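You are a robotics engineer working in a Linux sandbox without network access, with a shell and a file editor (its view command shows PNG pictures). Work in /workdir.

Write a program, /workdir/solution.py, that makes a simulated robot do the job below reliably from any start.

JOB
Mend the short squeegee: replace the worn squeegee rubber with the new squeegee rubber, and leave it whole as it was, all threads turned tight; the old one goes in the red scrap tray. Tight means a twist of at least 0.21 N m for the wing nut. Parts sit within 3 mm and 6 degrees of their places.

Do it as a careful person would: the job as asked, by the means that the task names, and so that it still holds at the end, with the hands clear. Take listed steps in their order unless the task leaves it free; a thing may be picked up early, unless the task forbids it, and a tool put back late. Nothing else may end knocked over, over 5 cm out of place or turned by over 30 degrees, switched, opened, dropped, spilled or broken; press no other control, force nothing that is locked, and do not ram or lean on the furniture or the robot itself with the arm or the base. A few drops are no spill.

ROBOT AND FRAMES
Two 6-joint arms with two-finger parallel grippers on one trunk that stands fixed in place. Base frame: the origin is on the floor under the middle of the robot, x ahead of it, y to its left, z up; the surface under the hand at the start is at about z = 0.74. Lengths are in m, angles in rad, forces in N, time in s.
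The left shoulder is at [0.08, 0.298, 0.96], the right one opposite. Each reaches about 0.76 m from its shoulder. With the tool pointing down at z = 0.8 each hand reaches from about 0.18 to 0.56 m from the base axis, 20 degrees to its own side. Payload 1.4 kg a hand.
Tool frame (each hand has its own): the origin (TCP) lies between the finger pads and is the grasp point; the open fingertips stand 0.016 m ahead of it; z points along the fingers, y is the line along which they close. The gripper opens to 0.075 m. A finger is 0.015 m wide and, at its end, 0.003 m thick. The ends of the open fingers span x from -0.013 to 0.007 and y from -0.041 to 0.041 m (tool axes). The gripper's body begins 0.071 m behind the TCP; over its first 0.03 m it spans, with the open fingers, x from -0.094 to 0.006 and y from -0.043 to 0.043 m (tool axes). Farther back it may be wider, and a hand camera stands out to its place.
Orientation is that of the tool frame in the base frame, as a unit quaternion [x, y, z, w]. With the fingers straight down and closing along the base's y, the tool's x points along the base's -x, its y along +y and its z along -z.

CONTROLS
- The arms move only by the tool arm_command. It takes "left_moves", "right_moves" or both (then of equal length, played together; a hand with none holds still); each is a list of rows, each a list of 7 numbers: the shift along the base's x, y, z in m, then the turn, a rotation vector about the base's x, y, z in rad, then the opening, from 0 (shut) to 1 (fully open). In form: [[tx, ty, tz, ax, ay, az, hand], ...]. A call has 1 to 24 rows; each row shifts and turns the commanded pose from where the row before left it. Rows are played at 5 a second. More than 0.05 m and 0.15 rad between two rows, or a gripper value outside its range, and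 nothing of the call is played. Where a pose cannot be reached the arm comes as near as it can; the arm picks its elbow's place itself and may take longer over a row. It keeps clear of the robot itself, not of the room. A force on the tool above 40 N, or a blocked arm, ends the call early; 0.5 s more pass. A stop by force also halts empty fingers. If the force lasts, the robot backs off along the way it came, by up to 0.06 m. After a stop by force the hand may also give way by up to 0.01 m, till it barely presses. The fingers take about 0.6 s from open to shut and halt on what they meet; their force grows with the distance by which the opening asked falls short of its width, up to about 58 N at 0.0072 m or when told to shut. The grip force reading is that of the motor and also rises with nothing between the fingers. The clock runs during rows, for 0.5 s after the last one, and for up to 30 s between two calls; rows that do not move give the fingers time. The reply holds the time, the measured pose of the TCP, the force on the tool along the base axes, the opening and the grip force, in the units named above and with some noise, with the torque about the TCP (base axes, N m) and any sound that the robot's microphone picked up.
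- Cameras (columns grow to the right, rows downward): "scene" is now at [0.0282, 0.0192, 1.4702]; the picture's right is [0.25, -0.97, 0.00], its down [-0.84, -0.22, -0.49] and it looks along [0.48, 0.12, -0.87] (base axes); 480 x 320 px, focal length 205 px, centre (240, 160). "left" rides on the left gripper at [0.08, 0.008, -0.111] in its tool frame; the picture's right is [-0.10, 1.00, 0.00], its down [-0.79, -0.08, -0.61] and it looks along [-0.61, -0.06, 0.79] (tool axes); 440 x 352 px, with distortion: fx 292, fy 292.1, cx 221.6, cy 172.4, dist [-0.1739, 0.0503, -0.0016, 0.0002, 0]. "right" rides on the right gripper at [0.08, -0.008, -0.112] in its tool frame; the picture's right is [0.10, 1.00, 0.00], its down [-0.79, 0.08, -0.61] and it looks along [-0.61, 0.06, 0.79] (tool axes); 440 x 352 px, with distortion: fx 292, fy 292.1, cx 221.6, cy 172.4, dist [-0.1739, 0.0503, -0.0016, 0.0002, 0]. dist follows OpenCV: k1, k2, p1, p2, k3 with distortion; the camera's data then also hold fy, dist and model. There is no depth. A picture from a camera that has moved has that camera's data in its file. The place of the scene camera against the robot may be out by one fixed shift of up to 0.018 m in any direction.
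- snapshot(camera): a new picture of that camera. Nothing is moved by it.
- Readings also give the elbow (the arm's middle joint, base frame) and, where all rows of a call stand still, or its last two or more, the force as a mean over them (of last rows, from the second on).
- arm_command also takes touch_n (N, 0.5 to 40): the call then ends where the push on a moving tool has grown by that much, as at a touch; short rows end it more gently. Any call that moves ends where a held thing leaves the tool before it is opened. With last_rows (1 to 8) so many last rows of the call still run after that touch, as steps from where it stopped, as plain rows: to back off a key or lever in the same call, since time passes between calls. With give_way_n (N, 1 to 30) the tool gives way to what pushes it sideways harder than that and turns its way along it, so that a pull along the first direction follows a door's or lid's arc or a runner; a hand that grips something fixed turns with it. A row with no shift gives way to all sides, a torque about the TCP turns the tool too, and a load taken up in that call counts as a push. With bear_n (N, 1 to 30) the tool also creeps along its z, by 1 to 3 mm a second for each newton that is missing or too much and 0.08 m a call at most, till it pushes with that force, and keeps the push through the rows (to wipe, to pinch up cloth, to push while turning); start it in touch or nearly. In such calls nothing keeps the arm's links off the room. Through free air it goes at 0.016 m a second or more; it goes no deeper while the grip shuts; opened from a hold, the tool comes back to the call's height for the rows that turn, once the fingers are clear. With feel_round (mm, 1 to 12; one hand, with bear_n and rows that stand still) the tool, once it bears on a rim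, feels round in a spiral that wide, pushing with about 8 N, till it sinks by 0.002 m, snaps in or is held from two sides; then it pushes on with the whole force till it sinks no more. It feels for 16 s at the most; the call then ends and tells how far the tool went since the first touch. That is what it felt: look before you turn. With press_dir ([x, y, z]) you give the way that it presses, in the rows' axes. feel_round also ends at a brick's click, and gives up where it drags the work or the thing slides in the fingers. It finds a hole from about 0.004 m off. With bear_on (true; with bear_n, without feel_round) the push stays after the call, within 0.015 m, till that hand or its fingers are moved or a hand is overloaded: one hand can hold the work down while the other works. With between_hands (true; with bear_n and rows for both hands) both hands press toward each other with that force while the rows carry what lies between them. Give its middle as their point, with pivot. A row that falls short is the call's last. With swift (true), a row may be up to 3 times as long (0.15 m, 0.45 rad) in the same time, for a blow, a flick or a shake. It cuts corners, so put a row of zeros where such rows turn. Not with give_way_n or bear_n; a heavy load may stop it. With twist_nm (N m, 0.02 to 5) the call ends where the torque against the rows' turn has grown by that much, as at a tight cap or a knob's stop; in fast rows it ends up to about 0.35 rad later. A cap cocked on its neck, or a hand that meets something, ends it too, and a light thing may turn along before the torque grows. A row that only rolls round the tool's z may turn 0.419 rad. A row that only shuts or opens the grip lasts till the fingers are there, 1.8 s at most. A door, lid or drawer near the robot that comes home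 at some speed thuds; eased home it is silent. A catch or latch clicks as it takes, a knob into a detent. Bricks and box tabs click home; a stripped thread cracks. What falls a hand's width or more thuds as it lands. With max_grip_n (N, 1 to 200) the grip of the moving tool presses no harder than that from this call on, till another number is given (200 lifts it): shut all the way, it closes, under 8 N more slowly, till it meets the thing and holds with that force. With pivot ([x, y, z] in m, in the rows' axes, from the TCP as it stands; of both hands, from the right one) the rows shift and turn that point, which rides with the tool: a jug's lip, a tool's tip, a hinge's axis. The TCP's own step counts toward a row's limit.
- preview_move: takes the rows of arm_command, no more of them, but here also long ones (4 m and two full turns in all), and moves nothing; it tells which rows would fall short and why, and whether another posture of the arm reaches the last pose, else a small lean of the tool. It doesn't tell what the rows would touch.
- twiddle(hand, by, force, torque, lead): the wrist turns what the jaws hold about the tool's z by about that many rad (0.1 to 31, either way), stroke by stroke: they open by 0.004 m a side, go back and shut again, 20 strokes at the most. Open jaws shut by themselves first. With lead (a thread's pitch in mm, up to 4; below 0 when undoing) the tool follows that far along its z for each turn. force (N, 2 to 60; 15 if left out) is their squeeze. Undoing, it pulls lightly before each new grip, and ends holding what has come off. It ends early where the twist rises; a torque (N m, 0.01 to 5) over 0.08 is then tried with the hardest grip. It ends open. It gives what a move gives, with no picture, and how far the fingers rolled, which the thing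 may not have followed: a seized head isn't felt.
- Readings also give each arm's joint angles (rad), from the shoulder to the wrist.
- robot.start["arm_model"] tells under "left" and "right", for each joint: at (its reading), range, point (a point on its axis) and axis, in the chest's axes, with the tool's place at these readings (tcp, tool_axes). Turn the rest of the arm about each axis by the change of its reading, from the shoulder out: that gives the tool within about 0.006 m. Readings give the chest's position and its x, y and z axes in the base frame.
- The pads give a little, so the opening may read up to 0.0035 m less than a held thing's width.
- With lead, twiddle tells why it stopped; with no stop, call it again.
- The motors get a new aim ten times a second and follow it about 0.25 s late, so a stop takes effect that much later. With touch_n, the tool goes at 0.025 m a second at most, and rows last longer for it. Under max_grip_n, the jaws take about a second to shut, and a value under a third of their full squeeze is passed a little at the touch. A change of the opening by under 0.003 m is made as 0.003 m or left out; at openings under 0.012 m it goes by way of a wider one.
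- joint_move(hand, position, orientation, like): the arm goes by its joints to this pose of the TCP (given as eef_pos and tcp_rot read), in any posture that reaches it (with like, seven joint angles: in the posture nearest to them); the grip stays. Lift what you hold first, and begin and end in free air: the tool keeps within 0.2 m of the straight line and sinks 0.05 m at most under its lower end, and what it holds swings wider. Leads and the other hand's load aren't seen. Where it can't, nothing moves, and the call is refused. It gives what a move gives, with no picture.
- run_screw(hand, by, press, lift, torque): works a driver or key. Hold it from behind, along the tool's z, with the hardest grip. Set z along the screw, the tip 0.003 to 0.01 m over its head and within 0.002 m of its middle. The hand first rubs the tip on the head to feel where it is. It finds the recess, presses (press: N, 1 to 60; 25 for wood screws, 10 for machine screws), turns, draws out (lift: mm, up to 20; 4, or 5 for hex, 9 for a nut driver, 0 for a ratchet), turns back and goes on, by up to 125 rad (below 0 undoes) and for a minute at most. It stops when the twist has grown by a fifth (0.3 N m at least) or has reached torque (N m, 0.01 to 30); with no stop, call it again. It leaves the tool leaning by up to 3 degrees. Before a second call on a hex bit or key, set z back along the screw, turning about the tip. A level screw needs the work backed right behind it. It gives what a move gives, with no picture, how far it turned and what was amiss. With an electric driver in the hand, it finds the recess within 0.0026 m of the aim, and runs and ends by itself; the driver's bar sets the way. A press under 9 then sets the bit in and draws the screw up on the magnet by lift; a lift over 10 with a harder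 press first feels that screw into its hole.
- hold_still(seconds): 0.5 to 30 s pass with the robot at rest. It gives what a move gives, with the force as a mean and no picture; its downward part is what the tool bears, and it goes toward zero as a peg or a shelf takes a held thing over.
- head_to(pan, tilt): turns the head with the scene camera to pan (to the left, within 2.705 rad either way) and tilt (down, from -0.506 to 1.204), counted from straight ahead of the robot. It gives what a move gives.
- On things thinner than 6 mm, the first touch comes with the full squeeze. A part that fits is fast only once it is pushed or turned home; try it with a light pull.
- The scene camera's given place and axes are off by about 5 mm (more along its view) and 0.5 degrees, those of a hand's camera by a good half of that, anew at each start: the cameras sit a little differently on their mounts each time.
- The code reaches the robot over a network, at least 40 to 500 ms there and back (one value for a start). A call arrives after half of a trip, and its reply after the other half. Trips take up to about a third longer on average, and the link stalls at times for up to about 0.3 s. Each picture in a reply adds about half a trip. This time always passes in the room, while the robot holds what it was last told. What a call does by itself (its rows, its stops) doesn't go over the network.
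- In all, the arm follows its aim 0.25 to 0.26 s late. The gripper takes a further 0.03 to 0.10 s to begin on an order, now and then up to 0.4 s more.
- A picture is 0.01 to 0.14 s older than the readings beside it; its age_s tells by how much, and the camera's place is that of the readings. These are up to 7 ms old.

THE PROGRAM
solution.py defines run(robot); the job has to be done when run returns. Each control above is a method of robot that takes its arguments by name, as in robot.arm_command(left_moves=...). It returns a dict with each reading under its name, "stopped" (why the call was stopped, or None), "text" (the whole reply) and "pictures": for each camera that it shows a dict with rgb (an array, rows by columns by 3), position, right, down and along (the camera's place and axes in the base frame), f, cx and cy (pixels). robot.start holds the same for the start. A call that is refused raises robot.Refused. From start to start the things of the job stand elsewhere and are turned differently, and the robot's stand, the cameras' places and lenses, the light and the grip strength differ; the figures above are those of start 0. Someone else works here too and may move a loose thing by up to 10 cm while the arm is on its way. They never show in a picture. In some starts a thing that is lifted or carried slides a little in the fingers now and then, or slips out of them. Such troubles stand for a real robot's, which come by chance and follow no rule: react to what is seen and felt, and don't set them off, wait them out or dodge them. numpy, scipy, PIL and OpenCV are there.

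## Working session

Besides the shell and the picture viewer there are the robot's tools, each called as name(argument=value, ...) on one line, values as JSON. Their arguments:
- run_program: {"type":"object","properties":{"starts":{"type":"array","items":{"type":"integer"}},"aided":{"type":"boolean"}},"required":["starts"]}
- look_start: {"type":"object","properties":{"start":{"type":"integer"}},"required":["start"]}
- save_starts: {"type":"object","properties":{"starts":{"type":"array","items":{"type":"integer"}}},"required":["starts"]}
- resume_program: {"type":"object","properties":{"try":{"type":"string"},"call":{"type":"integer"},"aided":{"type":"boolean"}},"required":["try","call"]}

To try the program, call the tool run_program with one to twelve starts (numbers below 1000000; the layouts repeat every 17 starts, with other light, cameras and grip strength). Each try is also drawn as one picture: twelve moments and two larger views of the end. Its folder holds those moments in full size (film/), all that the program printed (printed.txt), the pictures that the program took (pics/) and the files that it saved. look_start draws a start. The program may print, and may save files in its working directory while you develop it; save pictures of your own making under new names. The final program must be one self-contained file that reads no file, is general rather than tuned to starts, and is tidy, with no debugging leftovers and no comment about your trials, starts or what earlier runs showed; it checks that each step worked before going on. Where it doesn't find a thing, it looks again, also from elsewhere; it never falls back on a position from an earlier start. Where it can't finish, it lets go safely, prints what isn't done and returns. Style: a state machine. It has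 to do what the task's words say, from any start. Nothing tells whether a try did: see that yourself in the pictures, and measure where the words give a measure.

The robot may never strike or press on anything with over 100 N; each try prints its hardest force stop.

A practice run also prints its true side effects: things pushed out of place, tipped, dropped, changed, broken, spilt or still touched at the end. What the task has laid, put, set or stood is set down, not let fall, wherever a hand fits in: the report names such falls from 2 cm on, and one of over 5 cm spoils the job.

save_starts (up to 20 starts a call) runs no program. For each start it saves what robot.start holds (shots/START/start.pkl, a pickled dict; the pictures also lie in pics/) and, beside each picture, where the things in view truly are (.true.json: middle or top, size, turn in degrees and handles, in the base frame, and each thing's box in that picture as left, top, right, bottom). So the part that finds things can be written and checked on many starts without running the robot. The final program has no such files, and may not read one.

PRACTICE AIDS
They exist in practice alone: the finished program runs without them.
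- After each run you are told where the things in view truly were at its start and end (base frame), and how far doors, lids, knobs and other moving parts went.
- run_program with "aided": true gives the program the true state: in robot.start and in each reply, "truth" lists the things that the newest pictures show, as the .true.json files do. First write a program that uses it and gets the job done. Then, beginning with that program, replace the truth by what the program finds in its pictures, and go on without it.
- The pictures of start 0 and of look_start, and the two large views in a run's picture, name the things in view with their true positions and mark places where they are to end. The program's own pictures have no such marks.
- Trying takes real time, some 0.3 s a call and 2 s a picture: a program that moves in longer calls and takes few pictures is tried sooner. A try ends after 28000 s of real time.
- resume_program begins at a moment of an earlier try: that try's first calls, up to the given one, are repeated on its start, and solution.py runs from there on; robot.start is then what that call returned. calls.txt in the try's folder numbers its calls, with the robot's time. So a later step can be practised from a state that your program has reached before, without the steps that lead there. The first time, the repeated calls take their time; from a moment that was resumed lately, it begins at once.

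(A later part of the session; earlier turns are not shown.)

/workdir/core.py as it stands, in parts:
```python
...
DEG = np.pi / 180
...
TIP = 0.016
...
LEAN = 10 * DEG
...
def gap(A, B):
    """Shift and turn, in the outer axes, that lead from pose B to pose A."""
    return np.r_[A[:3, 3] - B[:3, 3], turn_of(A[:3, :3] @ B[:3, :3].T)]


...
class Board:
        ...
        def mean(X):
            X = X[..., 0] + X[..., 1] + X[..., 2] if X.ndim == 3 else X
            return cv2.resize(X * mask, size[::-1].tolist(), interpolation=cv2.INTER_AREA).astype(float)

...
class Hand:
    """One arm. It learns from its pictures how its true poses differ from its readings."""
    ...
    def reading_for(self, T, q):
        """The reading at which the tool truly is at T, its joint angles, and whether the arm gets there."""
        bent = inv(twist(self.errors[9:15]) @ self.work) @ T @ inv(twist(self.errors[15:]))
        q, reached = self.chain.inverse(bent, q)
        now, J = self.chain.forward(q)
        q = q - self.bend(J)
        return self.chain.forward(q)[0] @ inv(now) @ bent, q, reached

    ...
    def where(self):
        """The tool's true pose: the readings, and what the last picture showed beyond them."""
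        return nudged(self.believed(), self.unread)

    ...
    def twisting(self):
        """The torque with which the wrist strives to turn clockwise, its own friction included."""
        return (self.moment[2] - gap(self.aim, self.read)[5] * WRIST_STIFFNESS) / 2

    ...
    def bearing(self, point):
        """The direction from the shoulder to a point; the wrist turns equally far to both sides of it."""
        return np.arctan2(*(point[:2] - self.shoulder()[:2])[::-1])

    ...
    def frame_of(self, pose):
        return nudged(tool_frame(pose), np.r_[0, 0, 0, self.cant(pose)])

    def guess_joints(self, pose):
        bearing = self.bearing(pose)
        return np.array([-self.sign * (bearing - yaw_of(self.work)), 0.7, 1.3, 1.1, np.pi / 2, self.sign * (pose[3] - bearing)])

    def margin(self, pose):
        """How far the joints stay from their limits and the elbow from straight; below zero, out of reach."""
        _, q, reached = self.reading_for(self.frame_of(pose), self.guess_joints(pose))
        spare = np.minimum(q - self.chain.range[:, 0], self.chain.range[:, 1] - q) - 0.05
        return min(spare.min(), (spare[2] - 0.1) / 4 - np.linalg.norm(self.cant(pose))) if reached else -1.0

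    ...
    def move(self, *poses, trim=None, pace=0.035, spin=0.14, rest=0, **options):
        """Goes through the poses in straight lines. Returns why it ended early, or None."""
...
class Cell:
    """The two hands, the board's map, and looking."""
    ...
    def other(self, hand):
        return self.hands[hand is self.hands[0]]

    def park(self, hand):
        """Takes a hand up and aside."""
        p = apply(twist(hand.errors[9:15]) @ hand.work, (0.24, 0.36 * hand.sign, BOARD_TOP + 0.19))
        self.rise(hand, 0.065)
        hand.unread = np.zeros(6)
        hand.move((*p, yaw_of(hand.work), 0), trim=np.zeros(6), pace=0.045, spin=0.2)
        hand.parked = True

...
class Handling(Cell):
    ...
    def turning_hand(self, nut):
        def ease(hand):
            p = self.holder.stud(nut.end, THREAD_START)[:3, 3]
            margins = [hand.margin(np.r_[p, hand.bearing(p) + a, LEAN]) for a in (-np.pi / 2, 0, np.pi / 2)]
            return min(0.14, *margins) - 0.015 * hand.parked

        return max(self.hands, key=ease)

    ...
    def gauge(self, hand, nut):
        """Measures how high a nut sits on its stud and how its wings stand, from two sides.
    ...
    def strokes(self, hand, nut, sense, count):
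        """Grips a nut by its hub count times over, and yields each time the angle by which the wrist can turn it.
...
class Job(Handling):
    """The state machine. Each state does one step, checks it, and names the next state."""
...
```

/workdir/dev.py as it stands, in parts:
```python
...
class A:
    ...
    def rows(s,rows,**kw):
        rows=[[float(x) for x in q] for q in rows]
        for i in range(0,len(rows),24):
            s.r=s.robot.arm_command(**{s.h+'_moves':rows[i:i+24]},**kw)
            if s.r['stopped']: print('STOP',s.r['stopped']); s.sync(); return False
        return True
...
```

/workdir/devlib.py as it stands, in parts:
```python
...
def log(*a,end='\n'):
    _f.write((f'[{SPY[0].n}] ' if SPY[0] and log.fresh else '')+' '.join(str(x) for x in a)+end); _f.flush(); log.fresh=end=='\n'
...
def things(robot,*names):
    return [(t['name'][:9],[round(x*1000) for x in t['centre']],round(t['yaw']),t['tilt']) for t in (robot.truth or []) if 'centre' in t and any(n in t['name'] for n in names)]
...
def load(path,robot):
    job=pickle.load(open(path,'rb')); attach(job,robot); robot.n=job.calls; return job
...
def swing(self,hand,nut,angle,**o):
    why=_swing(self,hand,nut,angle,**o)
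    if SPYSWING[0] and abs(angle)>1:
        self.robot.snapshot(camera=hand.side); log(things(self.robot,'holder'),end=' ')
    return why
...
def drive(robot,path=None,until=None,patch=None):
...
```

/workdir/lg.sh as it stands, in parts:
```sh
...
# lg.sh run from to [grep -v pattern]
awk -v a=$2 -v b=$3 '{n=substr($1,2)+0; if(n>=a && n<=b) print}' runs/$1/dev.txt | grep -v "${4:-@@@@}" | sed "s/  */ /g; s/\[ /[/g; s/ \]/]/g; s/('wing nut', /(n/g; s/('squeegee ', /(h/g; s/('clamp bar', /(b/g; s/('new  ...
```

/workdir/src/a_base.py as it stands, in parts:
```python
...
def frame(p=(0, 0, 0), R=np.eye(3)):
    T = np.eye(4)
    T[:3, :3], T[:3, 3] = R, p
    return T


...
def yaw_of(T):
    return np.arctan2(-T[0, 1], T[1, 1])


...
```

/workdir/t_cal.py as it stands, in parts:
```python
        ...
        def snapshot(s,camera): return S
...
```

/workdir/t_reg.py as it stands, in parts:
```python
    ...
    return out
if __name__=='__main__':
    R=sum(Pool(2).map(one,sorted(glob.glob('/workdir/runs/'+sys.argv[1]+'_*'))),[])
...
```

```bash
cd /workdir && tail -62 runs/039_start37/calls.txt | awk '{printf "%s %s %s; ", $1,$2,substr($4,1,4)}'; echo; echo; sed -n 700,730p runs/039_start40/calls.txt | awk '{printf "%s %s %s; ", $1,$2,substr($4,1,4)}'; cat > solution.py <<'EOF'
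import sys; sys.path.insert(0,'/workdir')
from devlib import *
def run(robot):
    rng=np.random.default_rng(0)
    cell=Cell(robot); L,R=cell.hands; data=[]
    for h in (L,R):
        cell.park(cell.other(h)); s=h.sign
        h.move((0.34,0.12*s,0.09,h.bearing(np.array([0.34,0.12*s])),LEAN),rest=1)
        n=0
        while n<450:
            x,y,z=rng.uniform(0.18,0.32),s*rng.uniform(-0.15,0.4),rng.choice([0.003,0.003,0.03,0.05,0.07,0.11])
            pose=np.array([x,y,z,h.bearing(np.array([x,y]))+rng.uniform(-110,110)*DEG,rng.choice([-10,0,10,10,17])*DEG])
            if h.margin(pose)<0.02: continue
            n+=1
            back=frame((0,0,-TIP))
            T=h.reading_for(h.frame_of(pose),h.guess_joints(pose))[0]@back
            d=gap(T,h.aim@back)
            r=robot.preview_move(**{h.side+'_moves':[np.r_[np.zeros(3),d[3:]/2,0.4].tolist()]*2+[np.r_[d[:2],0,0,0,0,0.4].tolist(),np.r_[0,0,d[2],0,0,0,0.4].tolist()]})
            data.append((h.side,pose,T,r['text']))
    pickle.dump(data,open('reach.pkl','wb'))
EOF
```

```text
858 1675.7 snap; 859 1677.8 arm_; 860 1679.4 arm_; 861 1680.6 arm_; 862 1682.4 arm_; 863 1684.2 arm_; 864 1685.3 arm_; 865 1686.8 arm_; 866 1691.0 arm_; 867 1692.5 arm_; 868 1694.0 arm_; 869 1695.2 arm_; 870 1697.4 arm_; 871 1699.8 arm_; 872 1702.2 arm_; 873 1704.6 arm_; 874 1706.8 arm_; 875 1708.8 arm_; 876 1710.0 arm_; 877 1712.2 arm_; 878 1716.5 arm_; 879 1718.0 arm_; 880 1719.5 arm_; 881 1721.1 arm_; 882 1722.6 arm_; 883 1723.8 arm_; 884 1725.9 arm_; 885 1728.1 arm_; 886 1730.3 arm_; 887 1732.3 arm_; 888 1734.3 arm_; 889 1736.1 arm_; 890 1737.9 arm_; 891 1739.7 arm_; 892 1741.5 arm_; 893 1743.1 arm_; 894 1744.7 arm_; 895 1745.9 arm_; 896 1747.2 arm_; 897 1751.4 arm_; 898 1753.0 arm_; 899 1754.3 arm_; 900 1755.5 arm_; 901 1757.2 arm_;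 902 1758.4 arm_; 903 1759.9 arm_; 904 1761.7 arm_; 905 1763.0 arm_; 906 1763.4 snap; 907 1766.7 arm_; 908 1768.9 arm_; 909 1771.0 arm_; 910 1771.5 snap; 911 1773.7 arm_; 912 1775.6 arm_; 913 1776.1 snap; 914 1779.5 arm_; 915 1782.4 arm_; 916 1782.9 snap; 917 1784.7 arm_; 918 1785.2 snap; 919 1788.1 arm_; 

700 1064.8 arm_; 701 1065.9 arm_; 702 1069.7 arm_; 703 1070.9 arm_; 704 1073.7 arm_; 705 1074.5 arm_; 706 1076.5 arm_; 707 1078.5 arm_; 708 1080.4 arm_; 709 1082.4 arm_; 710 1084.2 arm_; 711 1085.6 arm_; 712 1086.4 arm_; 713 1088.2 arm_; 714 1092.0 arm_; 715 1093.2 arm_; 716 1094.0 arm_; 717 1095.7 arm_; 718 1097.7 arm_; 719 1099.7 arm_; 720 1101.5 arm_; 721 1102.7 arm_; 722 1103.5 arm_; 723 1105.3 arm_; 724 1106.3 hold; 725 1107.5 arm_; 726 1108.3 arm_; 727 1109.1 arm_; 728 1110.1 arm_; 729 1112.2 arm_; 730 1112.2 snap; 
```

run_program(starts=[38], aided=true)

```text
start 38: the program ran to its end; ended at 276 s after 904 calls; force stops 0; side effects: none; picture: runs/041_start38/film.png
truly, at the start (base frame, m): new squeegee rubber middle [0.369, 0.295, 0.761], turned -90.0 degrees; clamp bar middle [0.355, 0.06, 0.768], turned -90.0 degrees; wing nut middle [0.355, 0.105, 0.781], turned -90.0 degrees; wing nut middle [0.355, 0.015, 0.781], turned -90.0 degrees; worn squeegee rubber middle [0.343, 0.06, 0.759], turned -90.0 degrees; red scrap tray top [0.375, -0.18, 0.753], turned -90.0 degrees; squeegee holder middle [0.379, 0.06, 0.767], turned -90.0 degrees; squeegee work board middle [0.325, 0.06, 0.748], turned -90.0 degrees; red scrap tray middle [0.375, -0.18, 0.761], turned -90.0 degrees; squeegee leaflet middle [0.652, 0.143, 0.873], turned -83.0 degrees
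truly, at the end (base frame, m): new squeegee rubber middle [0.369, 0.295, 0.761], turned -90.0 degrees; clamp bar middle [0.355, 0.06, 0.768], turned -90.0 degrees; wing nut middle [0.355, 0.105, 0.781], turned -90.0 degrees; wing nut middle [0.355, 0.015, 0.781], turned -90.0 degrees; worn squeegee rubber middle [0.343, 0.06, 0.759], turned -90.0 degrees; red scrap tray top [0.375, -0.18, 0.753], turned -90.0 degrees; red scrap tray middle [0.375, -0.18, 0.761], turned -90.0 degrees; squeegee holder middle [0.379, 0.06, 0.767], turned -90.0 degrees; squeegee work board middle [0.325, 0.06, 0.748], turned -90.0 degrees; printed yellow t-shirt middle [0.391, 0.67, 0.775], its own corners (two of the hem, then the upper outer ends) [[0.472, 0.665, 0.742], [0.396, 0.647, 0.741], [0.375, 0.768, 0.741], [0.452, 0.597, 0.743]], the middle of its top edge [0.299, 0.723, 0.742], 17% lying open; squeegee leaflet middle [0.652, 0.143, 0.873], turned -83.0 degrees
```

```bash
cd /workdir && cat > t_body.py <<'EOF'
import pickle,re,numpy as np,collections
from core import *
from scipy.optimize import differential_evolution
D=pickle.load(open('runs/041_start38/reach.pkl','rb'))
print(collections.Counter(re.sub(r'[\d.,\[\]-]+','',t.split(';')[0])[:90] for *_,t in D).most_common())
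keep=[(s,p,T,t) for s,p,T,t in D if 'fall short' not in t or "robot's body" in t]
y=np.array(["robot's body" in t and bool(re.search(r'row [\d, ]*4 \(',t)) for *_,t in keep])
Ts=np.array([T for _,_,T,_ in keep]); sg=np.array([1 if s=='left' else -1 for s,*_ in keep])
print(len(y),y.mean())
def clear(x):
    # spheres on the tool against a box with front x0, top z0
    z0=x[0]; out=[]
    for px,pz,r in np.reshape(x[1:],(-1,3)):
        P=Ts[:,:3,3]+Ts[:,:3,0]*px+Ts[:,:3,2]*pz
        dx,dz=P[:,0]-0.1,P[:,2]-z0
        out.append(np.hypot(np.maximum(dx,0),np.maximum(dz,0))+np.minimum(np.maximum(dx,dz),0)-r)
    return np.min(out,0)
def cost(x): return np.logaddexp(0,np.where(y,1,-1)*clear(x)/0.002).mean()
if __name__=='__main__':
  for n,b in ((2,[(0.04,0.14),(-0.16,-0.06),(0,0.15),(-0.14,0),(-0.16,-0.06),(0,0.15)]),(3,[(0.04,0.14),(-0.16,-0.06),(0,0.15),(-0.14,0),(-0.16,-0.06),(0,0.15),(-0.1,0.1),(-0.25,0),(0,0.15)])):
    r=differential_evolution(cost,[(0.7,1.0)]+b,seed=0,maxiter=300,tol=1e-4)
    c=clear(r.x); print(n,r.x.round(3),r.fun,'errors',((c<0)!=y).sum(),'worst missed',np.sort(c[y])[-6:].round(3),'worst false',np.sort(c[~y])[:4].round(3))
  for i in np.argsort(-c*y)[:8]: print(keep[i][0],keep[i][1].round(3),c[i].round(3),keep[i][3][:120])
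EOF
python t_body.py
```

```text
[('every row is in reach', 607), ("right hand would fall short: row  (row : the arm would meet the robot's body", 63), ("left hand would fall short: row   (row : the arm would meet the robot's body", 61), ("right hand would fall short: row   (row : the arm would meet the robot's body", 60), ("left hand would fall short: row  (row : the arm would meet the robot's body", 54), ('right hand would fall short: row   (row : joint  at its end ( is at the shoulder)', 13), ('left hand would fall short: row   (row : joint  at its end ( is at the shoulder)', 12), ('right hand would fall short: row  (row : joint  at its end ( is at the shoulder)', 9), ('left hand would fall short: row    (row : joint  at its end ( is at the shoulder)', 8), ('left hand would fall short: row  (row : joint  at its end ( is at the shoulder)', 7), ('right hand would fall short: row    (row : joint  at its end ( is at the shoulder)', 6)]
845 0.2781065088757396
2 [ 0.86   0.137 -0.146  0.03  -0.033 -0.07   0.134] 0.24063092643563655 errors 52 worst missed [0.009 0.011 0.012 0.016 0.016 0.022] worst false [-0.026 -0.022 -0.018 -0.017]
3 [ 0.857  0.137 -0.144  0.031 -0.039 -0.1    0.139 -0.011 -0.021  0.105] 0.17063478409894126 errors 40 worst missed [0.007 0.009 0.009 0.011 0.02  0.021] worst false [-0.02  -0.019 -0.013 -0.011]
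right [ 0.22  -0.273  0.11   0.292  0.297] 0.021 right hand would fall short: row 3, 4 (row 3: the arm would meet the robot's body; short by 0.053 m and 0.0 rad; no clea
left [0.216 0.329 0.03  0.118 0.   ] 0.02 left hand would fall short: row 3, 4 (row 3: the arm would meet the robot's body; short by 0.021 m and 0.0 rad; another 
right [ 0.264 -0.011  0.003  2.497  0.175] 0.011 right hand would fall short: row 4 (row 4: the arm would meet the robot's body; short by 0.023 m and 0.0 rad; no clear p
right [ 0.207 -0.242  0.11   0.62   0.297] 0.009 right hand would fall short: row 3, 4 (row 3: the arm would meet the robot's body; short by 0.037 m and 0.0 rad; no clea
left [ 0.204  0.309  0.05  -0.023  0.   ] 0.009 left hand would fall short: row 3, 4 (row 3: the arm would meet the robot's body; short by 0.038 m and 0.0 rad; no clear
right [ 0.254 -0.023  0.003  2.085  0.175] 0.007 right hand would fall short: row 4 (row 4: the arm would meet the robot's body; short by 0.025 m and 0.0 rad; no clear p
right [ 0.206 -0.358  0.003 -0.259  0.   ] 0.005 right hand would fall short: row 3, 4 (row 3: the arm would meet the robot's body; short by 0.035 m and 0.0 rad; another
left [ 0.226  0.363  0.05  -0.064  0.297] 0.005 left hand would fall short: row 3, 4 (row 3: the arm would meet the robot's body; short by 0.09 m and 0.0 rad; another p
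```

```bash
cd /workdir && cat > solution.py <<'EOF'
def run(robot):
    print(robot.start['text'][:1500])
    r=robot.hold_still(seconds=0.5); print(r['text'][:1200])
EOF
```

```text
(no output)
```

resume_program(try="039_start40", call=723)

```text
start 40: the program ran to its end; ended at 1106 s after 1 calls; force stops 0; side effects: none; picture: runs/042_start40/film.png
truly, at the start (base frame, m): new squeegee rubber middle [0.469, 0.295, 0.761], turned -90.0 degrees; clamp bar middle [0.455, 0.06, 0.768], turned -90.0 degrees; wing nut middle [0.455, 0.105, 0.781], turned -90.0 degrees; wing nut middle [0.455, 0.015, 0.781], turned -90.0 degrees; worn squeegee rubber middle [0.443, 0.06, 0.759], turned -90.0 degrees; red scrap tray top [0.475, -0.18, 0.753], turned -90.0 degrees; red scrap tray middle [0.475, -0.18, 0.761], turned -90.0 degrees; squeegee work board middle [0.425, 0.06, 0.748], turned -90.0 degrees; squeegee holder middle [0.479, 0.06, 0.767], turned -90.0 degrees
truly, at the end (base frame, m): new squeegee rubber middle [0.444, 0.06, 0.759], turned -90.0 degrees; clamp bar middle [0.455, 0.059, 0.768], turned -90.0 degrees; wing nut middle [0.324, 0.12, 0.758], turned 145.0 degrees; wing nut middle [0.455, 0.015, 0.781], turned 131.0 degrees; worn squeegee rubber middle [0.474, -0.183, 0.757], turned -89.0 degrees; red scrap tray top [0.475, -0.18, 0.753], turned -90.0 degrees; squeegee holder middle [0.479, 0.06, 0.767], turned -90.0 degrees; squeegee work board middle [0.425, 0.06, 0.748], turned -90.0 degrees; red scrap tray middle [0.475, -0.18, 0.761], turned -90.0 degrees; squeegee leaflet middle [0.734, 0.104, 0.873], turned -105.0 degrees
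clock: 1105.3
left_eef_pos: [0.4515, 0.0161, 0.7946]
left_tcp_rot: [0.553, 0.828, -0.062, 0.066]
left_ft_force: [-0.1, 0.0, 0.3]
left_mean force: [-0.24, 0.57, 0.1]
left_moment: [0.0, 0.0, -0.01]
left_width: 0.0431
left_gripper_force: 0.2
left_joint angles: [0.634, 1.009, 0.0, 1.049, 0.946, 1.454, -0.536]
left_elbow: [0.256, 0.1561, 1.1011]
left hand out of reach, approached as far as the arm can: row 1 (row 1: the arm can't take that pose from this posture; short by 0.0 m and 0.052 rad)
right_eef_pos: [0.2322, -0.3547, 0.9554]
right_tcp_rot: [-0.031, 0.999, 0.019, -0.013]
right_ft_force: [0.8, -0.3, 0.6]
right_mean force: [-0.01, -0.29, 0.08]
right_moment: [0.04, -0.01, 0.0]
right_width: 0.0553
right_gripper_force: 0.0
right_joint angles: [-0.258, -0.152, 0.0, 2.068, 1.26, 1.541, -0.321]
right_elbow: [0.0411, -0.295, 1.2209]
left joints allow a turn about the tool's z of: [1.396, -2.618]
chest position: [-0.0001, -0.0002, 0.9599]
chest axes: [[1.0, 0.0, 0.0], [0.0, 1.0, 0.0], [0.0, 0.0, 1.0]]
head pan, tilt: [0.164, 1.04]
clock: 1106.3
left_eef_pos: [0.4515, 0.0161, 0.7946]
left_tcp_rot: [0.553, 0.828, -0.062, 0.066]
left_ft_force: [0.5, -0.9, 0.3]
left_mean force: [0.87, -0.09, 0.0]
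left_moment: [0.0, -0.04, 0.0]
left_width: 0.0431
left_gripper_force: 0.0
left_joint angles: [0.634, 1.009, 0.0, 1.049, 0.946, 1.454, -0.536]
left_elbow: [0.256, 0.1561, 1.1011]
right_eef_pos: [0.2322, -0.3547, 0.9554]
right_tcp_rot: [-0.031, 0.999, 0.019, -0.013]
right_ft_force: [0.1, -0.5, 0.0]
right_mean force: [-0.11, 0.2, -0.14]
right_moment: [0.04, -0.03, -0.01]
right_width: 0.0553
right_gripper_force: 0.1
right_joint angles: [-0.258, -0.152, 0.0, 2.068, 1.26, 1.541, -0.321]
right_elbow: [0.0411, -0.295, 1.2209]
chest position: [-0.0001, -0.0002, 0.9599]
chest axes: [[1.0, 0.0, 0.0], [0.0, 1.0, 0.0], [0.0, 0.0, 1.0]]
head pan, tilt: [0.164, 1.04]
```

```bash
cd /workdir && grep -n -B7 -A3 "out of reach" runs/034_start23/dev.txt | cut -c1-330; grep -n "=== STATE" runs/034_start23/dev.txt | tail -5; grep -l "out of reach" runs/0[23]*/dev.txt
```

```text
258-[795]    look l  [ 1.78 48.56 43.25] miss [-1.14 -3.3   3.25 -1.07  0.49 -1.92] F [ 0.82  0.03 -1.91] w 0.0424 [('wing nut', [456, 105, 783], -95, 0), ('wing nut', [455, 15, 781], 130, 0)]
259-[795] nut 1: [ 0.3  45.68 24.05] -96 fit 0.39 drag [0.1  0.11 0.11]
260-[798]    look l  [ 1.04 49.11 38.07] miss [-0.74 -3.44 -1.57 -0.81  0.45 -1.96] F [-1.1  1.3  2.9] w 0.0424 [('wing nut', [456, 105, 783], -95, 0), ('wing nut', [455, 15, 781], 130, 0)]
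261-[799] stroke 0 [ 0.5 -1.3 -0.7] [ 0.5 -1.3 -0.7] 0 trim [ 0.9 -2.1 -1.3 -0.1 -0.1 -0.5] F 11.6 10:0.05 9:0.04 w 0.012 F [-3.    0.69 10.64] tw 0.15 z 1.9
262-[809] stroke 1 [-1.7  1.8 -1.1] [ 1.  -0.6  1.6] 3 trim [ 1.9 -1.5  0.4 -0.2 -0.6 -0.1] F 12.0 29:0.04 32:0.03 33:0.06 30:0.06 30:0.07 25:0.06 w 0.0118 F [-5.91  2.12 10.41] tw 0.16 z 1.5
263-[821] stroke 2 [-2.4  1.3 -2.3] [-1.6  1.  -0.8] 1 trim [ 0.2 -0.5 -1.4 -0.  -0.3  0.1] F 10.8 31:0.01 34:0.03 33:0.05 31:0.07 30:0.06 21:0.05 w 0.0118 F [-3.78  1.47 10.08] tw 0.15 z 3.1
264-[833] stroke 3 [-1.3  0.8 -1.6] [-0.1 -0.5  0.3] 1 trim [-0.7  0.  -2.7 -0.  -0.2  0.1] F 11.7 32:0.05 31:0.02 34:0.13 25:0.44 tight
265:[842] tighten the wing nuts: the left arm was stopped: out of reach
266-[843] === STATE tighten_nut 1 clock 1420.1 pics 122 real 2371
267-[848]    look l  [-1.68 40.97 44.88] miss [ 1.98  4.7   1.62  0.54 -0.02  1.53] F [-6.1  2.  -0.1] w 0.0433 [('wing nut', [456, 105, 781], 147, 0), ('wing nut', [455, 15, 781], 130, 0)]
268-[852]    look l  [ 2.32 44.92 44.76] miss [-2.02  0.75  1.74  0.09  0.44 -0.54] F [-3.43  1.88  1.37] w 0.0433 [('wing nut', [456, 105, 781], 147, 0), ('wing nut', [455, 15, 781], 130, 0)]
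182:[532] === STATE tighten_nut -1 clock 861.0 pics 94 real 1426
208:[663] === STATE fit_nut 1 clock 1110.0 pics 102 real 1876
242:[715] === STATE tighten_nut 1 clock 1174.0 pics 116 real 1975
266:[843] === STATE tighten_nut 1 clock 1420.1 pics 122 real 2371
275:[869] === STATE inspect 1 clock 1453.4 pics 127 real 2417
runs/034_start23/dev.txt
```

```bash
cd /workdir && cat > solution.py <<'EOF'
def run(robot):
    print(robot.start['text'][:1000])
    r=robot.snapshot(camera='right'); r=robot.snapshot(camera='left')
EOF
```

```text
(no output)
```

resume_program(try="039_start37", call=901)

```text
start 37: the program ran to its end; ended at 1759 s after 2 calls; force stops 0; side effects: squeegee nut0 is still touched; picture: runs/043_start37/film.png
truly, at the start (base frame, m): new squeegee rubber middle [0.469, 0.245, 0.761], turned -90.0 degrees; clamp bar middle [0.455, 0.01, 0.768], turned -90.0 degrees; wing nut middle [0.455, 0.055, 0.781], turned -90.0 degrees; wing nut middle [0.455, -0.035, 0.781], turned -90.0 degrees; worn squeegee rubber middle [0.443, 0.01, 0.759], turned -90.0 degrees; red scrap tray top [0.475, -0.23, 0.753], turned -90.0 degrees; red scrap tray middle [0.475, -0.23, 0.761], turned -90.0 degrees; squeegee work board middle [0.425, 0.01, 0.748], turned -90.0 degrees; squeegee holder middle [0.479, 0.01, 0.767], turned -90.0 degrees
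truly, at the end (base frame, m): new squeegee rubber middle [0.444, 0.011, 0.759], turned -91.0 degrees; clamp bar middle [0.455, 0.011, 0.768], turned -91.0 degrees; wing nut middle [0.456, 0.056, 0.781], turned 71.0 degrees; wing nut middle [0.455, -0.034, 0.781], turned 115.0 degrees; worn squeegee rubber middle [0.474, -0.234, 0.757], turned -89.0 degrees; red scrap tray top [0.475, -0.23, 0.753], turned -90.0 degrees; squeegee holder middle [0.479, 0.011, 0.767], turned -90.0 degrees; squeegee work board middle [0.425, 0.01, 0.748], turned -90.0 degrees; squeegee leaflet middle [0.732, 0.023, 0.873], turned -84.0 degrees; red scrap tray middle [0.475, -0.23, 0.761], turned -90.0 degrees
clock: 1757.2
left_eef_pos: [0.4516, 0.0541, 0.7898]
left_tcp_rot: [-0.402, 0.913, 0.037, 0.06]
left_ft_force: [1.3, -2.3, 12.7]
left_mean force: [0.71, -3.28, 12.79]
left_moment: [0.34, -0.18, 1.56]
left_width: 0.0125
left_gripper_force: 49.7
left_joint angles: [0.518, 0.927, 0.0, 1.225, 0.979, 1.71, 1.347]
left_elbow: [0.261, 0.1851, 1.119]
right_eef_pos: [0.2527, -0.353, 0.9544]
right_tcp_rot: [0.024, 1.0, 0.0, 0.02]
right_ft_force: [-0.2, 0.1, 0.1]
right_mean force: [-0.02, 0.17, 0.12]
right_moment: [-0.01, 0.03, 0.02]
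right_width: 0.0227
right_gripper_force: 0.1
right_joint angles: [-0.236, -0.143, 0.0, 2.053, 1.192, 1.56, -0.188]
right_elbow: [0.0432, -0.2959, 1.2212]
left joints allow a turn about the tool's z of: [3.316, -0.698]
chest position: [-0.0, 0.0001, 0.96]
chest axes: [[1.0, 0.0, 0.0003], [0.0, 1.0, 0.0001], [-0.0003, -0.0001, 1.0]]
head pan, tilt: [-0.143, 0.97]
```

```bash
cd /workdir && for f in runs/03[46]*/dev.txt; do grep -B1 " tight$" $f | grep stroke | sed 's/\[[0-9]*\] stroke \([0-9]*\).* F \([0-9.-]*\) \([0-9]*:\)/s\1 \3/; s/ F \[.*\] tw.*z/ z/' | tr '\n' '|' | sed 's/tight|/tight\n/g' | sed "s#^#$(echo $f | cut -c6-16) #"; done | cut -c1-200
```

```text
034_start13 s2 33:0.02 34:0.02 34:0.02 34:0.07 30:0.11 15:0.23 w 0.0114 z 3.5|s3 17:0.37 6:0.46 tight
034_start13 s2 30:0.03 33:0.04 32:0.05 32:0.05 32:0.05 21:0.03 w 0.0117 z 3.7|s3 33:0.15 24:0.40 4:0.42 4:0.49 tight
034_start15 s0 10:0.06 9:0.05 w 0.0121 z 0.3|s1 29:-0.04 35:0.02 34:0.07 30:0.09 28:0.28 13:0.48 tight
034_start15 s2 29:0.02 34:-0.03 35:0.06 31:0.06 31:0.05 21:0.04 w 0.0112 z 4.1|s3 33:0.01 34:0.03 33:0.07 29:0.37 6:0.47 tight
034_start16 s2 33:-0.00 35:0.02 34:0.05 32:0.05 31:0.06 15:0.05 w 0.0113 z 3.7|s3 32:0.00 35:0.02 33:0.11 27:0.35 7:0.47 tight
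034_start16 s1 29:-0.00 35:0.02 34:0.06 31:0.07 30:0.04 21:0.07 w 0.0119 z 4.7|s2 30:0.02 34:0.02 34:0.05 31:0.49 tight
034_start17 s2 30:0.02 34:0.00 35:0.03 33:0.08 29:0.07 18:0.07 w 0.0115 z 2.5|s3 30:-0.00 35:0.00 35:0.11 26:0.40 4:0.44 tight
034_start17 s2 26:0.00 35:0.01 35:0.01 34:0.05 31:0.04 19:0.05 w 0.0115 z 3.6|s3 31:-0.00 35:-0.02 35:0.02 34:0.43 tight
034_start18 s2 33:0.01 34:0.01 34:0.02 33:0.05 31:0.02 14:0.07 w 0.0118 z 2.5|s3 30:0.01 34:0.04 32:-0.01 35:0.40 4:0.45 tight
034_start22 s2 32:-0.00 35:0.03 33:0.04 32:0.03 33:0.04 15:0.06 w 0.0113 z 2.8|s3 30:0.01 35:0.03 33:0.09 28:0.39 4:0.42 4:0.46 tight
034_start22 s2 30:0.01 35:0.02 34:0.03 33:0.04 32:0.04 16:0.02 w 0.0111 z 4.1|s3 34:0.04 32:0.01 35:0.06 31:0.35 8:0.46 tight
034_start23 s2 32:0.01 35:0.02 34:0.02 33:0.08 29:0.03 16:0.08 w 0.0115 z 0.8|s3 29:-0.01 35:0.03 33:0.06 31:0.47 tight
034_start23 s2 31:0.01 34:0.03 33:0.05 31:0.07 30:0.06 21:0.05 w 0.0118 z 3.1|s3 32:0.05 31:0.02 34:0.13 25:0.44 tight
034_start23 s0 10:0.10 20:0.55 tight
034_start24 s2 31:0.03 33:0.00 35:0.05 31:0.08 29:0.05 21:0.05 w 0.0117 z 1.0|s3 31:0.01 34:0.03 33:0.07 30:0.21 19:0.39 4:0.44 tight
034_start24 s2 33:-0.00 35:0.00 35:0.04 32:0.04 32:0.03 13:0.06 w 0.0117 z 3.9|s3 31:0.03 33:-0.00 35:0.18 21:0.23 17:0.44 tight
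034_start25 s1 29:0.01 35:0.03 33:0.05 31:0.04 32:0.07 20:0.07 w 0.0117 z 1.2|s2 30:0.01 34:0.08 29:0.11 27:0.34 9:0.42 4:0.43 tight
034_start25 s2 31:0.03 33:0.01 34:0.04 32:0.09 28:0.07 22:0.06 w 0.0117 z 3.1|s3 31:0.01 35:0.02 34:-0.02 35:0.45 tight
034_start27 s2 24:0.03 33:0.06 30:0.06 30:0.08 29:0.07 30:0.08 4:0.08 w 0.0112 z 2.7|s3 29:0.31 11:0.41 4:0.44 tight
034_start27 s1 29:-0.03 35:0.00 35:0.01 34:0.03 33:0.03 14:0.04 w 0.0117 z 3.4|s2 32:0.17 22:0.44 tight
034_start28 s2 32:0.01 35:0.02 34:0.03 33:0.05 31:0.07 16:0.05 w 0.0112 z 2.7|s3 31:-0.00 35:0.04 32:0.15 24:0.46 tight
034_start28 s2 32:0.00 35:0.03 33:0.04 32:0.06 30:0.02 17:0.04 w 0.0112 z 4.7|s3 32:-0.01 35:0.01 35:0.16 22:0.46 tight
034_start43 s2 31:0.04 32:0.00 35:0.04 32:0.05 31:0.08 19:0.03 w 0.011 z 4.1|s3 33:0.01 35:-0.01 35:0.08 29:0.32 10:0.46 tight
034_start43 s2 33:0.06 31:0.06 31:0.04 32:0.06 30:0.03 23:0.02 w 0.0114 z 4.0|s3 34:0.03 33:0.03 33:0.06 31:0.38 6:0.46 tight
036_start18 s2 29:-0.01 35:0.05 31:0.05 31:0.06 31:0.06 23:0.07 w 0.011 z 3.6|s3 30:0.03 33:0.05 31:0.10 27:0.35 8:0.45 tight
036_start18 s2 29:0.01 35:0.00 35:0.03 33:0.08 29:0.03 19:0.05 w 0.0118 z 2.2|s3 31:0.01 35:0.05 31:0.14 24:0.42 4:0.44 tight
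036_start19 s1 29:0.00 35:0.02 34:0.04 32:0.06 31:0.06 19:0.07 w 0.0117 z 3.3|s2 30:-0.02 35:0.05 31:0.00 35:0.41 4:0.49 tight
036_start19 s2 30:0.01 35:0.01 35:0.04 32:0.08 29:0.09 19:0.04 w 0.0111 z 4.2|s3 32:0.03 33:0.01 34:0.07 30:0.38 5:0.43 tight
036_start20 s2 32:0.01 34:0.04 32:0.06 31:0.07 30:0.09 21:0.11 w 0.0112 z 2.3|s3 27:0.27 14:0.44 tight
036_start20 s1 29:0.00 35:0.06 31:0.04 32:0.04 32:0.03 21:0.03 w 0.0117 z 1.8|s2 33:0.04 32:0.42 4:0.43 tight
036_start21 s1 29:0.01 35:0.04 32:0.05 31:0.09 28:0.10 24:0.07 w 0.0117 z 1.9|s2 30:0.01 35:0.06 31:0.19 20:0.26 15:0.41 4:0.42 tight
036_start21 s2 30:-0.01 35:-0.00 35:0.08 29:0.11 27:0.09 23:0.08 w 0.0117 z 3.0|s3 29:0.01 35:-0.00 35:0.07 30:0.40 4:0.45 tight
036_start29 s2 31:0.01 35:0.02 34:0.03 33:0.03 33:0.12 15:0.29 w 0.0113 z 2.4|s3 12:0.39 4:0.41 4:0.48 tight
036_start29 s2 30:0.02 34:0.03 33:0.05 31:0.05 32:0.05 20:0.06 w 0.0113 z 4.1|s3 31:0.02 34:0.03 33:0.12 26:0.42 tight
036_start30 s2 30:-0.01 35:0.03 33:0.02 33:0.02 33:0.07 16:0.17 w 0.0112 z 2.8|s3 22:0.38 5:0.40 4:0.44 tight
036_start30 s2 32:0.03 33:0.06 31:0.05 31:0.08 29:0.06 25:0.06 w 0.0113 z 3.1|s3 31:0.06 30:0.42 tight
036_start31 s2 33:-0.01 35:0.01 35:0.06 31:0.05 31:0.08 16:0.07 w 0.0114 z 1.2|s3 30:0.01 35:0.04 32:0.14 24:0.35 8:0.45 tight
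036_start31 s2 32:-0.02 35:0.06 31:0.06 31:0.04 32:0.08 19:0.04 w 0.0114 z 1.7|s3 32:0.01 35:0.02 34:0.08 29:0.41 4:0.42 tight
036_start32 s1 29:0.01 34:0.01 35:0.03 33:0.05 31:0.05 17:0.04 w 0.0119 z 1.2|s2 32:0.01 35:0.03 33:0.16 23:0.43 tight
036_start33 s2 28:0.01 35:0.01 34:0.02 33:0.09 28:0.05 22:0.04 w 0.0111 z 4.7|s3 32:0.00 35:0.01 34:0.18 21:0.40 4:0.42 tight
036_start33 s2 31:0.02 34:0.03 33:0.05 31:0.07 30:0.09 20:0.06 w 0.0115 z 2.1|s3 31:-0.00 35:0.03 33:0.17 22:0.41 4:0.40 4:0.48 tight
036_start34 s1 29:-0.04 35:-0.02 35:-0.01 35:0.05 31:0.06 14:0.04 w 0.0117 z 2.2|s2 32:-0.03 35:0.01 35:0.11 27:0.35 8:0.43 tight
036_start34 s2 30:-0.02 35:0.01 35:0.04 32:0.06 31:0.09 17:0.08 w 0.0113 z 3.1|s3 29:-0.01 35:0.00 35:0.05 31:0.40 4:0.47 tight
036_start35 s2 32:-0.01 35:0.01 34:0.04 32:0.08 29:0.05 17:0.04 w 0.0118 z 3.5|s3 32:-0.02 35:0.00 35:0.20 19:0.43 tight
036_start35 s2 34:0.01 34:0.02 34:0.05 32:0.10 28:0.03 19:0.02 w 0.0113 z 3.3|s3 34:0.02 34:0.02 34:0.18 21:0.42 tight
036_start36 s1 29:-0.01 35:0.05 31:0.06 31:0.05 32:0.07 22:0.08 w 0.0118 z 3.1|s2 29:-0.01 35:0.01 34:0.17 22:0.41 4:0.43 tight
036_start36 s2 28:0.01 35:0.03 33:0.08 29:0.07 30:0.06 26:0.06 w 0.0112 z 2.7|s3 30:0.01 35:0.03 33:0.18 21:0.40 4:0.47 tight
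```

```bash
cd /workdir && cat > solution.py <<'EOF'
import sys; sys.path.insert(0,'/workdir')
from devlib import *
_send=Hand.send
def send(self,rows,**o):
    q=self.q.copy(); why=_send(self,rows,**o)
    if why: log('WHY',why,o,len(rows),np.array(rows[:2]).round(4).tolist(),q,self.q)
    return why
Hand.send=send
def patch(job):
    job.tries=Counter(); job.setbacks=(Trouble,)
def more(self):
    nut=self.nuts[0]; hand=self.turning_hand(nut); drag=self.gauge(hand,nut)
    def row(tag):
        self.robot.snapshot(camera=hand.side)
        log(tag,'cmd %.1f tool %.1f tw %.2f w %.4f'%(hand.pose[3]/DEG,yaw_of(hand.where())/DEG,hand.twisting()-drag,hand.width),things(self.robot,'nut','holder'))
    for left in self.strokes(hand,nut,-1,3):
        row('grip')
        while left>1e-6:
            step=min(left,5*DEG); left-=step
            self.swing(hand,nut,-step,rest=2); row('   ')
            if hand.twisting()>2.2 or hand.width>0.017: return 'done'
    return 'done'
def run(robot):
    Job.inspect=more
    drive(robot,'/workdir/runs/034_start23/s_715.pkl',patch=patch)
EOF
```

```text
(no output)
```

resume_program(try="034_start23", call=715, aided=true)

```text
start 23: the program ran to its end; ended at 1524 s after 242 calls; force stops 0; side effects: squeegee holder was pushed out of place; squeegee nut0 is still touched; picture: runs/044_start23/film.png
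truly, at the start (base frame, m): new squeegee rubber middle [0.469, 0.295, 0.761], turned -90.0 degrees; clamp bar middle [0.455, 0.06, 0.768], turned -90.0 degrees; wing nut middle [0.455, 0.015, 0.781], turned -90.0 degrees; worn squeegee rubber middle [0.443, 0.06, 0.759], turned -90.0 degrees; red scrap tray top [0.475, -0.18, 0.753], turned -90.0 degrees; squeegee work board middle [0.425, 0.06, 0.748], turned -90.0 degrees; squeegee holder middle [0.479, 0.06, 0.767], turned -90.0 degrees; red scrap tray middle [0.475, -0.18, 0.761], turned -90.0 degrees; squeegee leaflet middle [0.734, 0.104, 0.873], turned -105.0 degrees
truly, at the end (base frame, m): new squeegee rubber middle [0.264, 0.319, 0.915], turned -46.0 degrees; clamp bar middle [0.274, 0.326, 0.921], turned -47.0 degrees; wing nut middle [0.244, 0.359, 0.94], turned 22.0 degrees; wing nut middle [0.307, 0.294, 0.929], turned 175.0 degrees; worn squeegee rubber middle [0.41, -0.176, 0.757], turned -101.0 degrees; red scrap tray top [0.412, -0.171, 0.753], turned -102.0 degrees; squeegee holder middle [0.29, 0.343, 0.917], turned -46.0 degrees; red scrap tray middle [0.412, -0.171, 0.761], turned -102.0 degrees; squeegee work board middle [0.415, 0.074, 0.748], turned -102.0 degrees; printed yellow t-shirt middle [0.491, 0.67, 0.775], its own corners (two of the hem, then the upper outer ends) [[0.571, 0.666, 0.742], [0.496, 0.648, 0.741], [0.474, 0.769, 0.741], [0.552, 0.597, 0.743]], the middle of its top edge [0.399, 0.723, 0.742], 17% lying open
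done {}
```

```bash
cd /workdir && grep -n "WHY\|SOUND\|STOP\|failed" runs/044_start23/dev.txt | cut -c1-400; grep "cmd " runs/044_start23/dev.txt | sed "s/('wing nut', /(n/g; s/('squeegee ', /(h/g; s/, /,/g" | cut -c1-150 | head -48
```

```text
[864] grip cmd -37.3 tool -37.7 tw -0.19 w 0.0118 [(n[455,105,781],144,0),(n[455,15,781],130,0),(h[479,60,767],-90,0)]
[866]     cmd -42.3 tool -40.0 tw 0.18 w 0.0118 [(n[455,105,781],143,0),(n[455,15,781],130,0),(h[479,60,767],-90,0)]
[868]     cmd -47.3 tool -45.2 tw 0.13 w 0.0115 [(n[455,105,781],143,0),(n[455,15,781],130,0),(h[479,60,767],-90,0)]
[870]     cmd -52.3 tool -50.7 tw 0.06 w 0.0113 [(n[456,105,781],143,0),(n[455,15,781],130,0),(h[479,60,767],-90,0)]
[872]     cmd -57.3 tool -54.2 tw 0.33 w 0.0113 [(n[456,105,781],143,0),(n[455,15,781],130,0),(h[479,60,767],-90,0)]
[874]     cmd -62.3 tool -58.0 tw 0.51 w 0.0113 [(n[456,105,781],139,0),(n[455,15,781],130,0),(h[479,60,767],-90,0)]
[876]     cmd -67.3 tool -62.6 tw 0.58 w 0.0113 [(n[456,105,781],135,0),(n[455,15,781],130,0),(h[479,60,767],-90,0)]
[878]     cmd -72.3 tool -67.2 tw 0.62 w 0.0113 [(n[456,105,781],131,0),(n[455,15,781],130,0),(h[479,60,767],-90,0)]
[880]     cmd -77.3 tool -71.8 tw 0.72 w 0.0113 [(n[456,105,781],126,0),(n[455,15,781],130,0),(h[479,60,767],-90,0)]
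[882]     cmd -82.3 tool -76.7 tw 0.75 w 0.0113 [(n[456,105,781],122,0),(n[455,15,781],130,0),(h[479,60,767],-90,0)]
[884]     cmd -87.3 tool -81.4 tw 0.78 w 0.0113 [(n[455,105,782],117,1),(n[455,15,782],130,1),(h[479,60,767],-90,1)]
[886]     cmd -92.3 tool -85.8 tw 0.88 w 0.0113 [(n[455,105,782],113,1),(n[455,15,782],130,1),(h[479,60,768],-90,1)]
[888]     cmd -97.3 tool -90.7 tw 0.90 w 0.0115 [(n[455,105,782],109,2),(n[454,15,782],130,2),(h[479,60,768],-90,2)]
[890]     cmd -102.3 tool -95.4 tw 0.95 w 0.0115 [(n[454,105,782],106,3),(n[454,15,782],130,3),(h[479,60,768],-90,3)]
[892]     cmd -107.3 tool -100.0 tw 1.00 w 0.0118 [(n[454,105,782],102,4),(n[453,15,782],130,4),(h[478,60,769],-90,4)]
[894]     cmd -112.3 tool -105.2 tw 1.01 w 0.0118 [(n[453,105,782],98,5),(n[453,15,782],130,5),(h[478,60,770],-90,5)]
[896]     cmd -114.4 tool -107.3 tw 1.00 w 0.0118 [(n[453,105,782],96,6),(n[452,15,782],130,6),(h[478,60,770],-91,6)]
[903] grip cmd 65.6 tool 69.7 tw 0.60 w 0.0120 [(n[457,105,783],91,4),(n[455,15,783],129,4),(h[480,60,770],-91,4)]
[905]     cmd 60.6 tool 68.0 tw 1.08 w 0.0118 [(n[457,105,783],89,4),(n[455,15,783],129,4),(h[480,60,770],-91,4)]
[907]     cmd 55.6 tool 63.1 tw 1.14 w 0.0118 [(n[457,105,783],85,4),(n[455,15,783],129,4),(h[481,60,770],-91,4)]
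[909]     cmd 50.6 tool 58.8 tw 1.25 w 0.0120 [(n[457,105,783],81,4),(n[455,15,783],129,4),(h[481,60,770],-91,4)]
[911]     cmd 45.6 tool 54.1 tw 1.31 w 0.0120 [(n[457,105,783],77,4),(n[455,15,783],129,4),(h[481,60,770],-91,4)]
[913]     cmd 40.6 tool 49.3 tw 1.35 w 0.0120 [(n[457,105,783],72,3),(n[455,15,783],129,4),(h[481,60,770],-91,4)]
[915]     cmd 35.6 tool 44.7 tw 1.41 w 0.0120 [(n[457,105,783],68,4),(n[455,15,783],129,4),(h[481,60,770],-91,4)]
[917]     cmd 30.6 tool 40.2 tw 1.48 w 0.0122 [(n[457,105,783],63,4),(n[455,15,783],129,4),(h[481,60,770],-91,4)]
[919]     cmd 25.6 tool 35.8 tw 1.54 w 0.0122 [(n[457,105,783],59,4),(n[455,15,783],129,4),(h[481,60,770],-91,4)]
[921]     cmd 20.6 tool 31.1 tw 1.63 w 0.0122 [(n[457,105,783],55,4),(n[455,15,783],129,4),(h[481,60,770],-91,4)]
[923]     cmd 15.6 tool 26.4 tw 1.71 w 0.0124 [(n[457,105,782],50,4),(n[455,15,782],129,4),(h[481,60,770],-91,4)]
[925]     cmd 10.6 tool 22.1 tw 1.77 w 0.0124 [(n[457,105,782],46,4),(n[455,15,782],129,4),(h[481,60,770],-91,4)]
[927]     cmd 5.6 tool 15.9 tw 1.59 w 0.0124 [(n[457,105,782],40,4),(n[455,15,782],129,4),(h[481,60,770],-91,4)]
[929]     cmd 0.6 tool 10.9 tw 1.53 w 0.0124 [(n[457,105,782],34,4),(n[455,15,782],129,4),(h[481,60,770],-91,4)]
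[931]     cmd -4.4 tool 6.3 tw 1.61 w 0.0122 [(n[457,105,782],29,4),(n[455,15,782],129,4),(h[481,60,770],-91,4)]
[933]     cmd -9.4 tool -0.0 tw 1.42 w 0.0120 [(n[457,105,782],22,4),(n[455,15,782],129,4),(h[481,60,770],-91,4)]
[935]     cmd -14.4 tool -4.2 tw 1.51 w 0.0122 [(n[457,105,782],18,4),(n[455,15,782],129,4),(h[481,60,770],-91,4)]
[937]     cmd -19.4 tool -8.1 tw 1.73 w 0.0122 [(n[457,105,782],14,4),(n[455,15,782],129,4),(h[481,60,770],-91,4)]
[939]     cmd -24.4 tool -11.5 tw 1.94 w 0.0122 [(n[457,105,782],11,4),(n[455,15,782],129,4),(h[481,60,770],-91,4)]
[941]     cmd -29.4 tool -19.9 tw 1.42 w 0.0128 [(n[457,105,782],5,4),(n[455,15,782],129,4),(h[481,60,770],-91,4)]
[943]     cmd -34.4 tool -22.8 tw 1.74 w 0.0126 [(n[457,105,782],2,4),(n[455,15,782],129,4),(h[481,60,770],-91,4)]
[945]     cmd -39.4 tool -26.6 tw 1.93 w 0.0128 [(n[457,105,782],-2,4),(n[455,15,782],129,4),(h[481,60,770],-91,4)]
[947]     cmd -44.4 tool -31.5 tw 1.98 w 0.0130 [(n[457,105,782],-6,4),(n[455,15,782],129,4),(h[481,60,770],-91,4)]
[949]     cmd -49.4 tool -35.7 tw 2.07 w 0.0132 [(n[457,105,782],-10,4),(n[455,15,782],129,4),(h[481,60,770],-91,4)]
[951]     cmd -54.4 tool -41.8 tw 1.91 w 0.0137 [(n[457,105,782],-14,4),(n[455,15,782],129,4),(h[481,60,770],-91,4)]
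[953]     cmd -59.4 tool -46.5 tw 1.96 w 0.0141 [(n[457,105,782],-18,4),(n[455,15,782],129,4),(h[481,60,770],-91,4)]
[955]     cmd -64.4 tool -50.7 tw 2.10 w 0.0143 [(n[457,105,782],-21,4),(n[455,15,782],129,4),(h[481,60,770],-91,4)]
```

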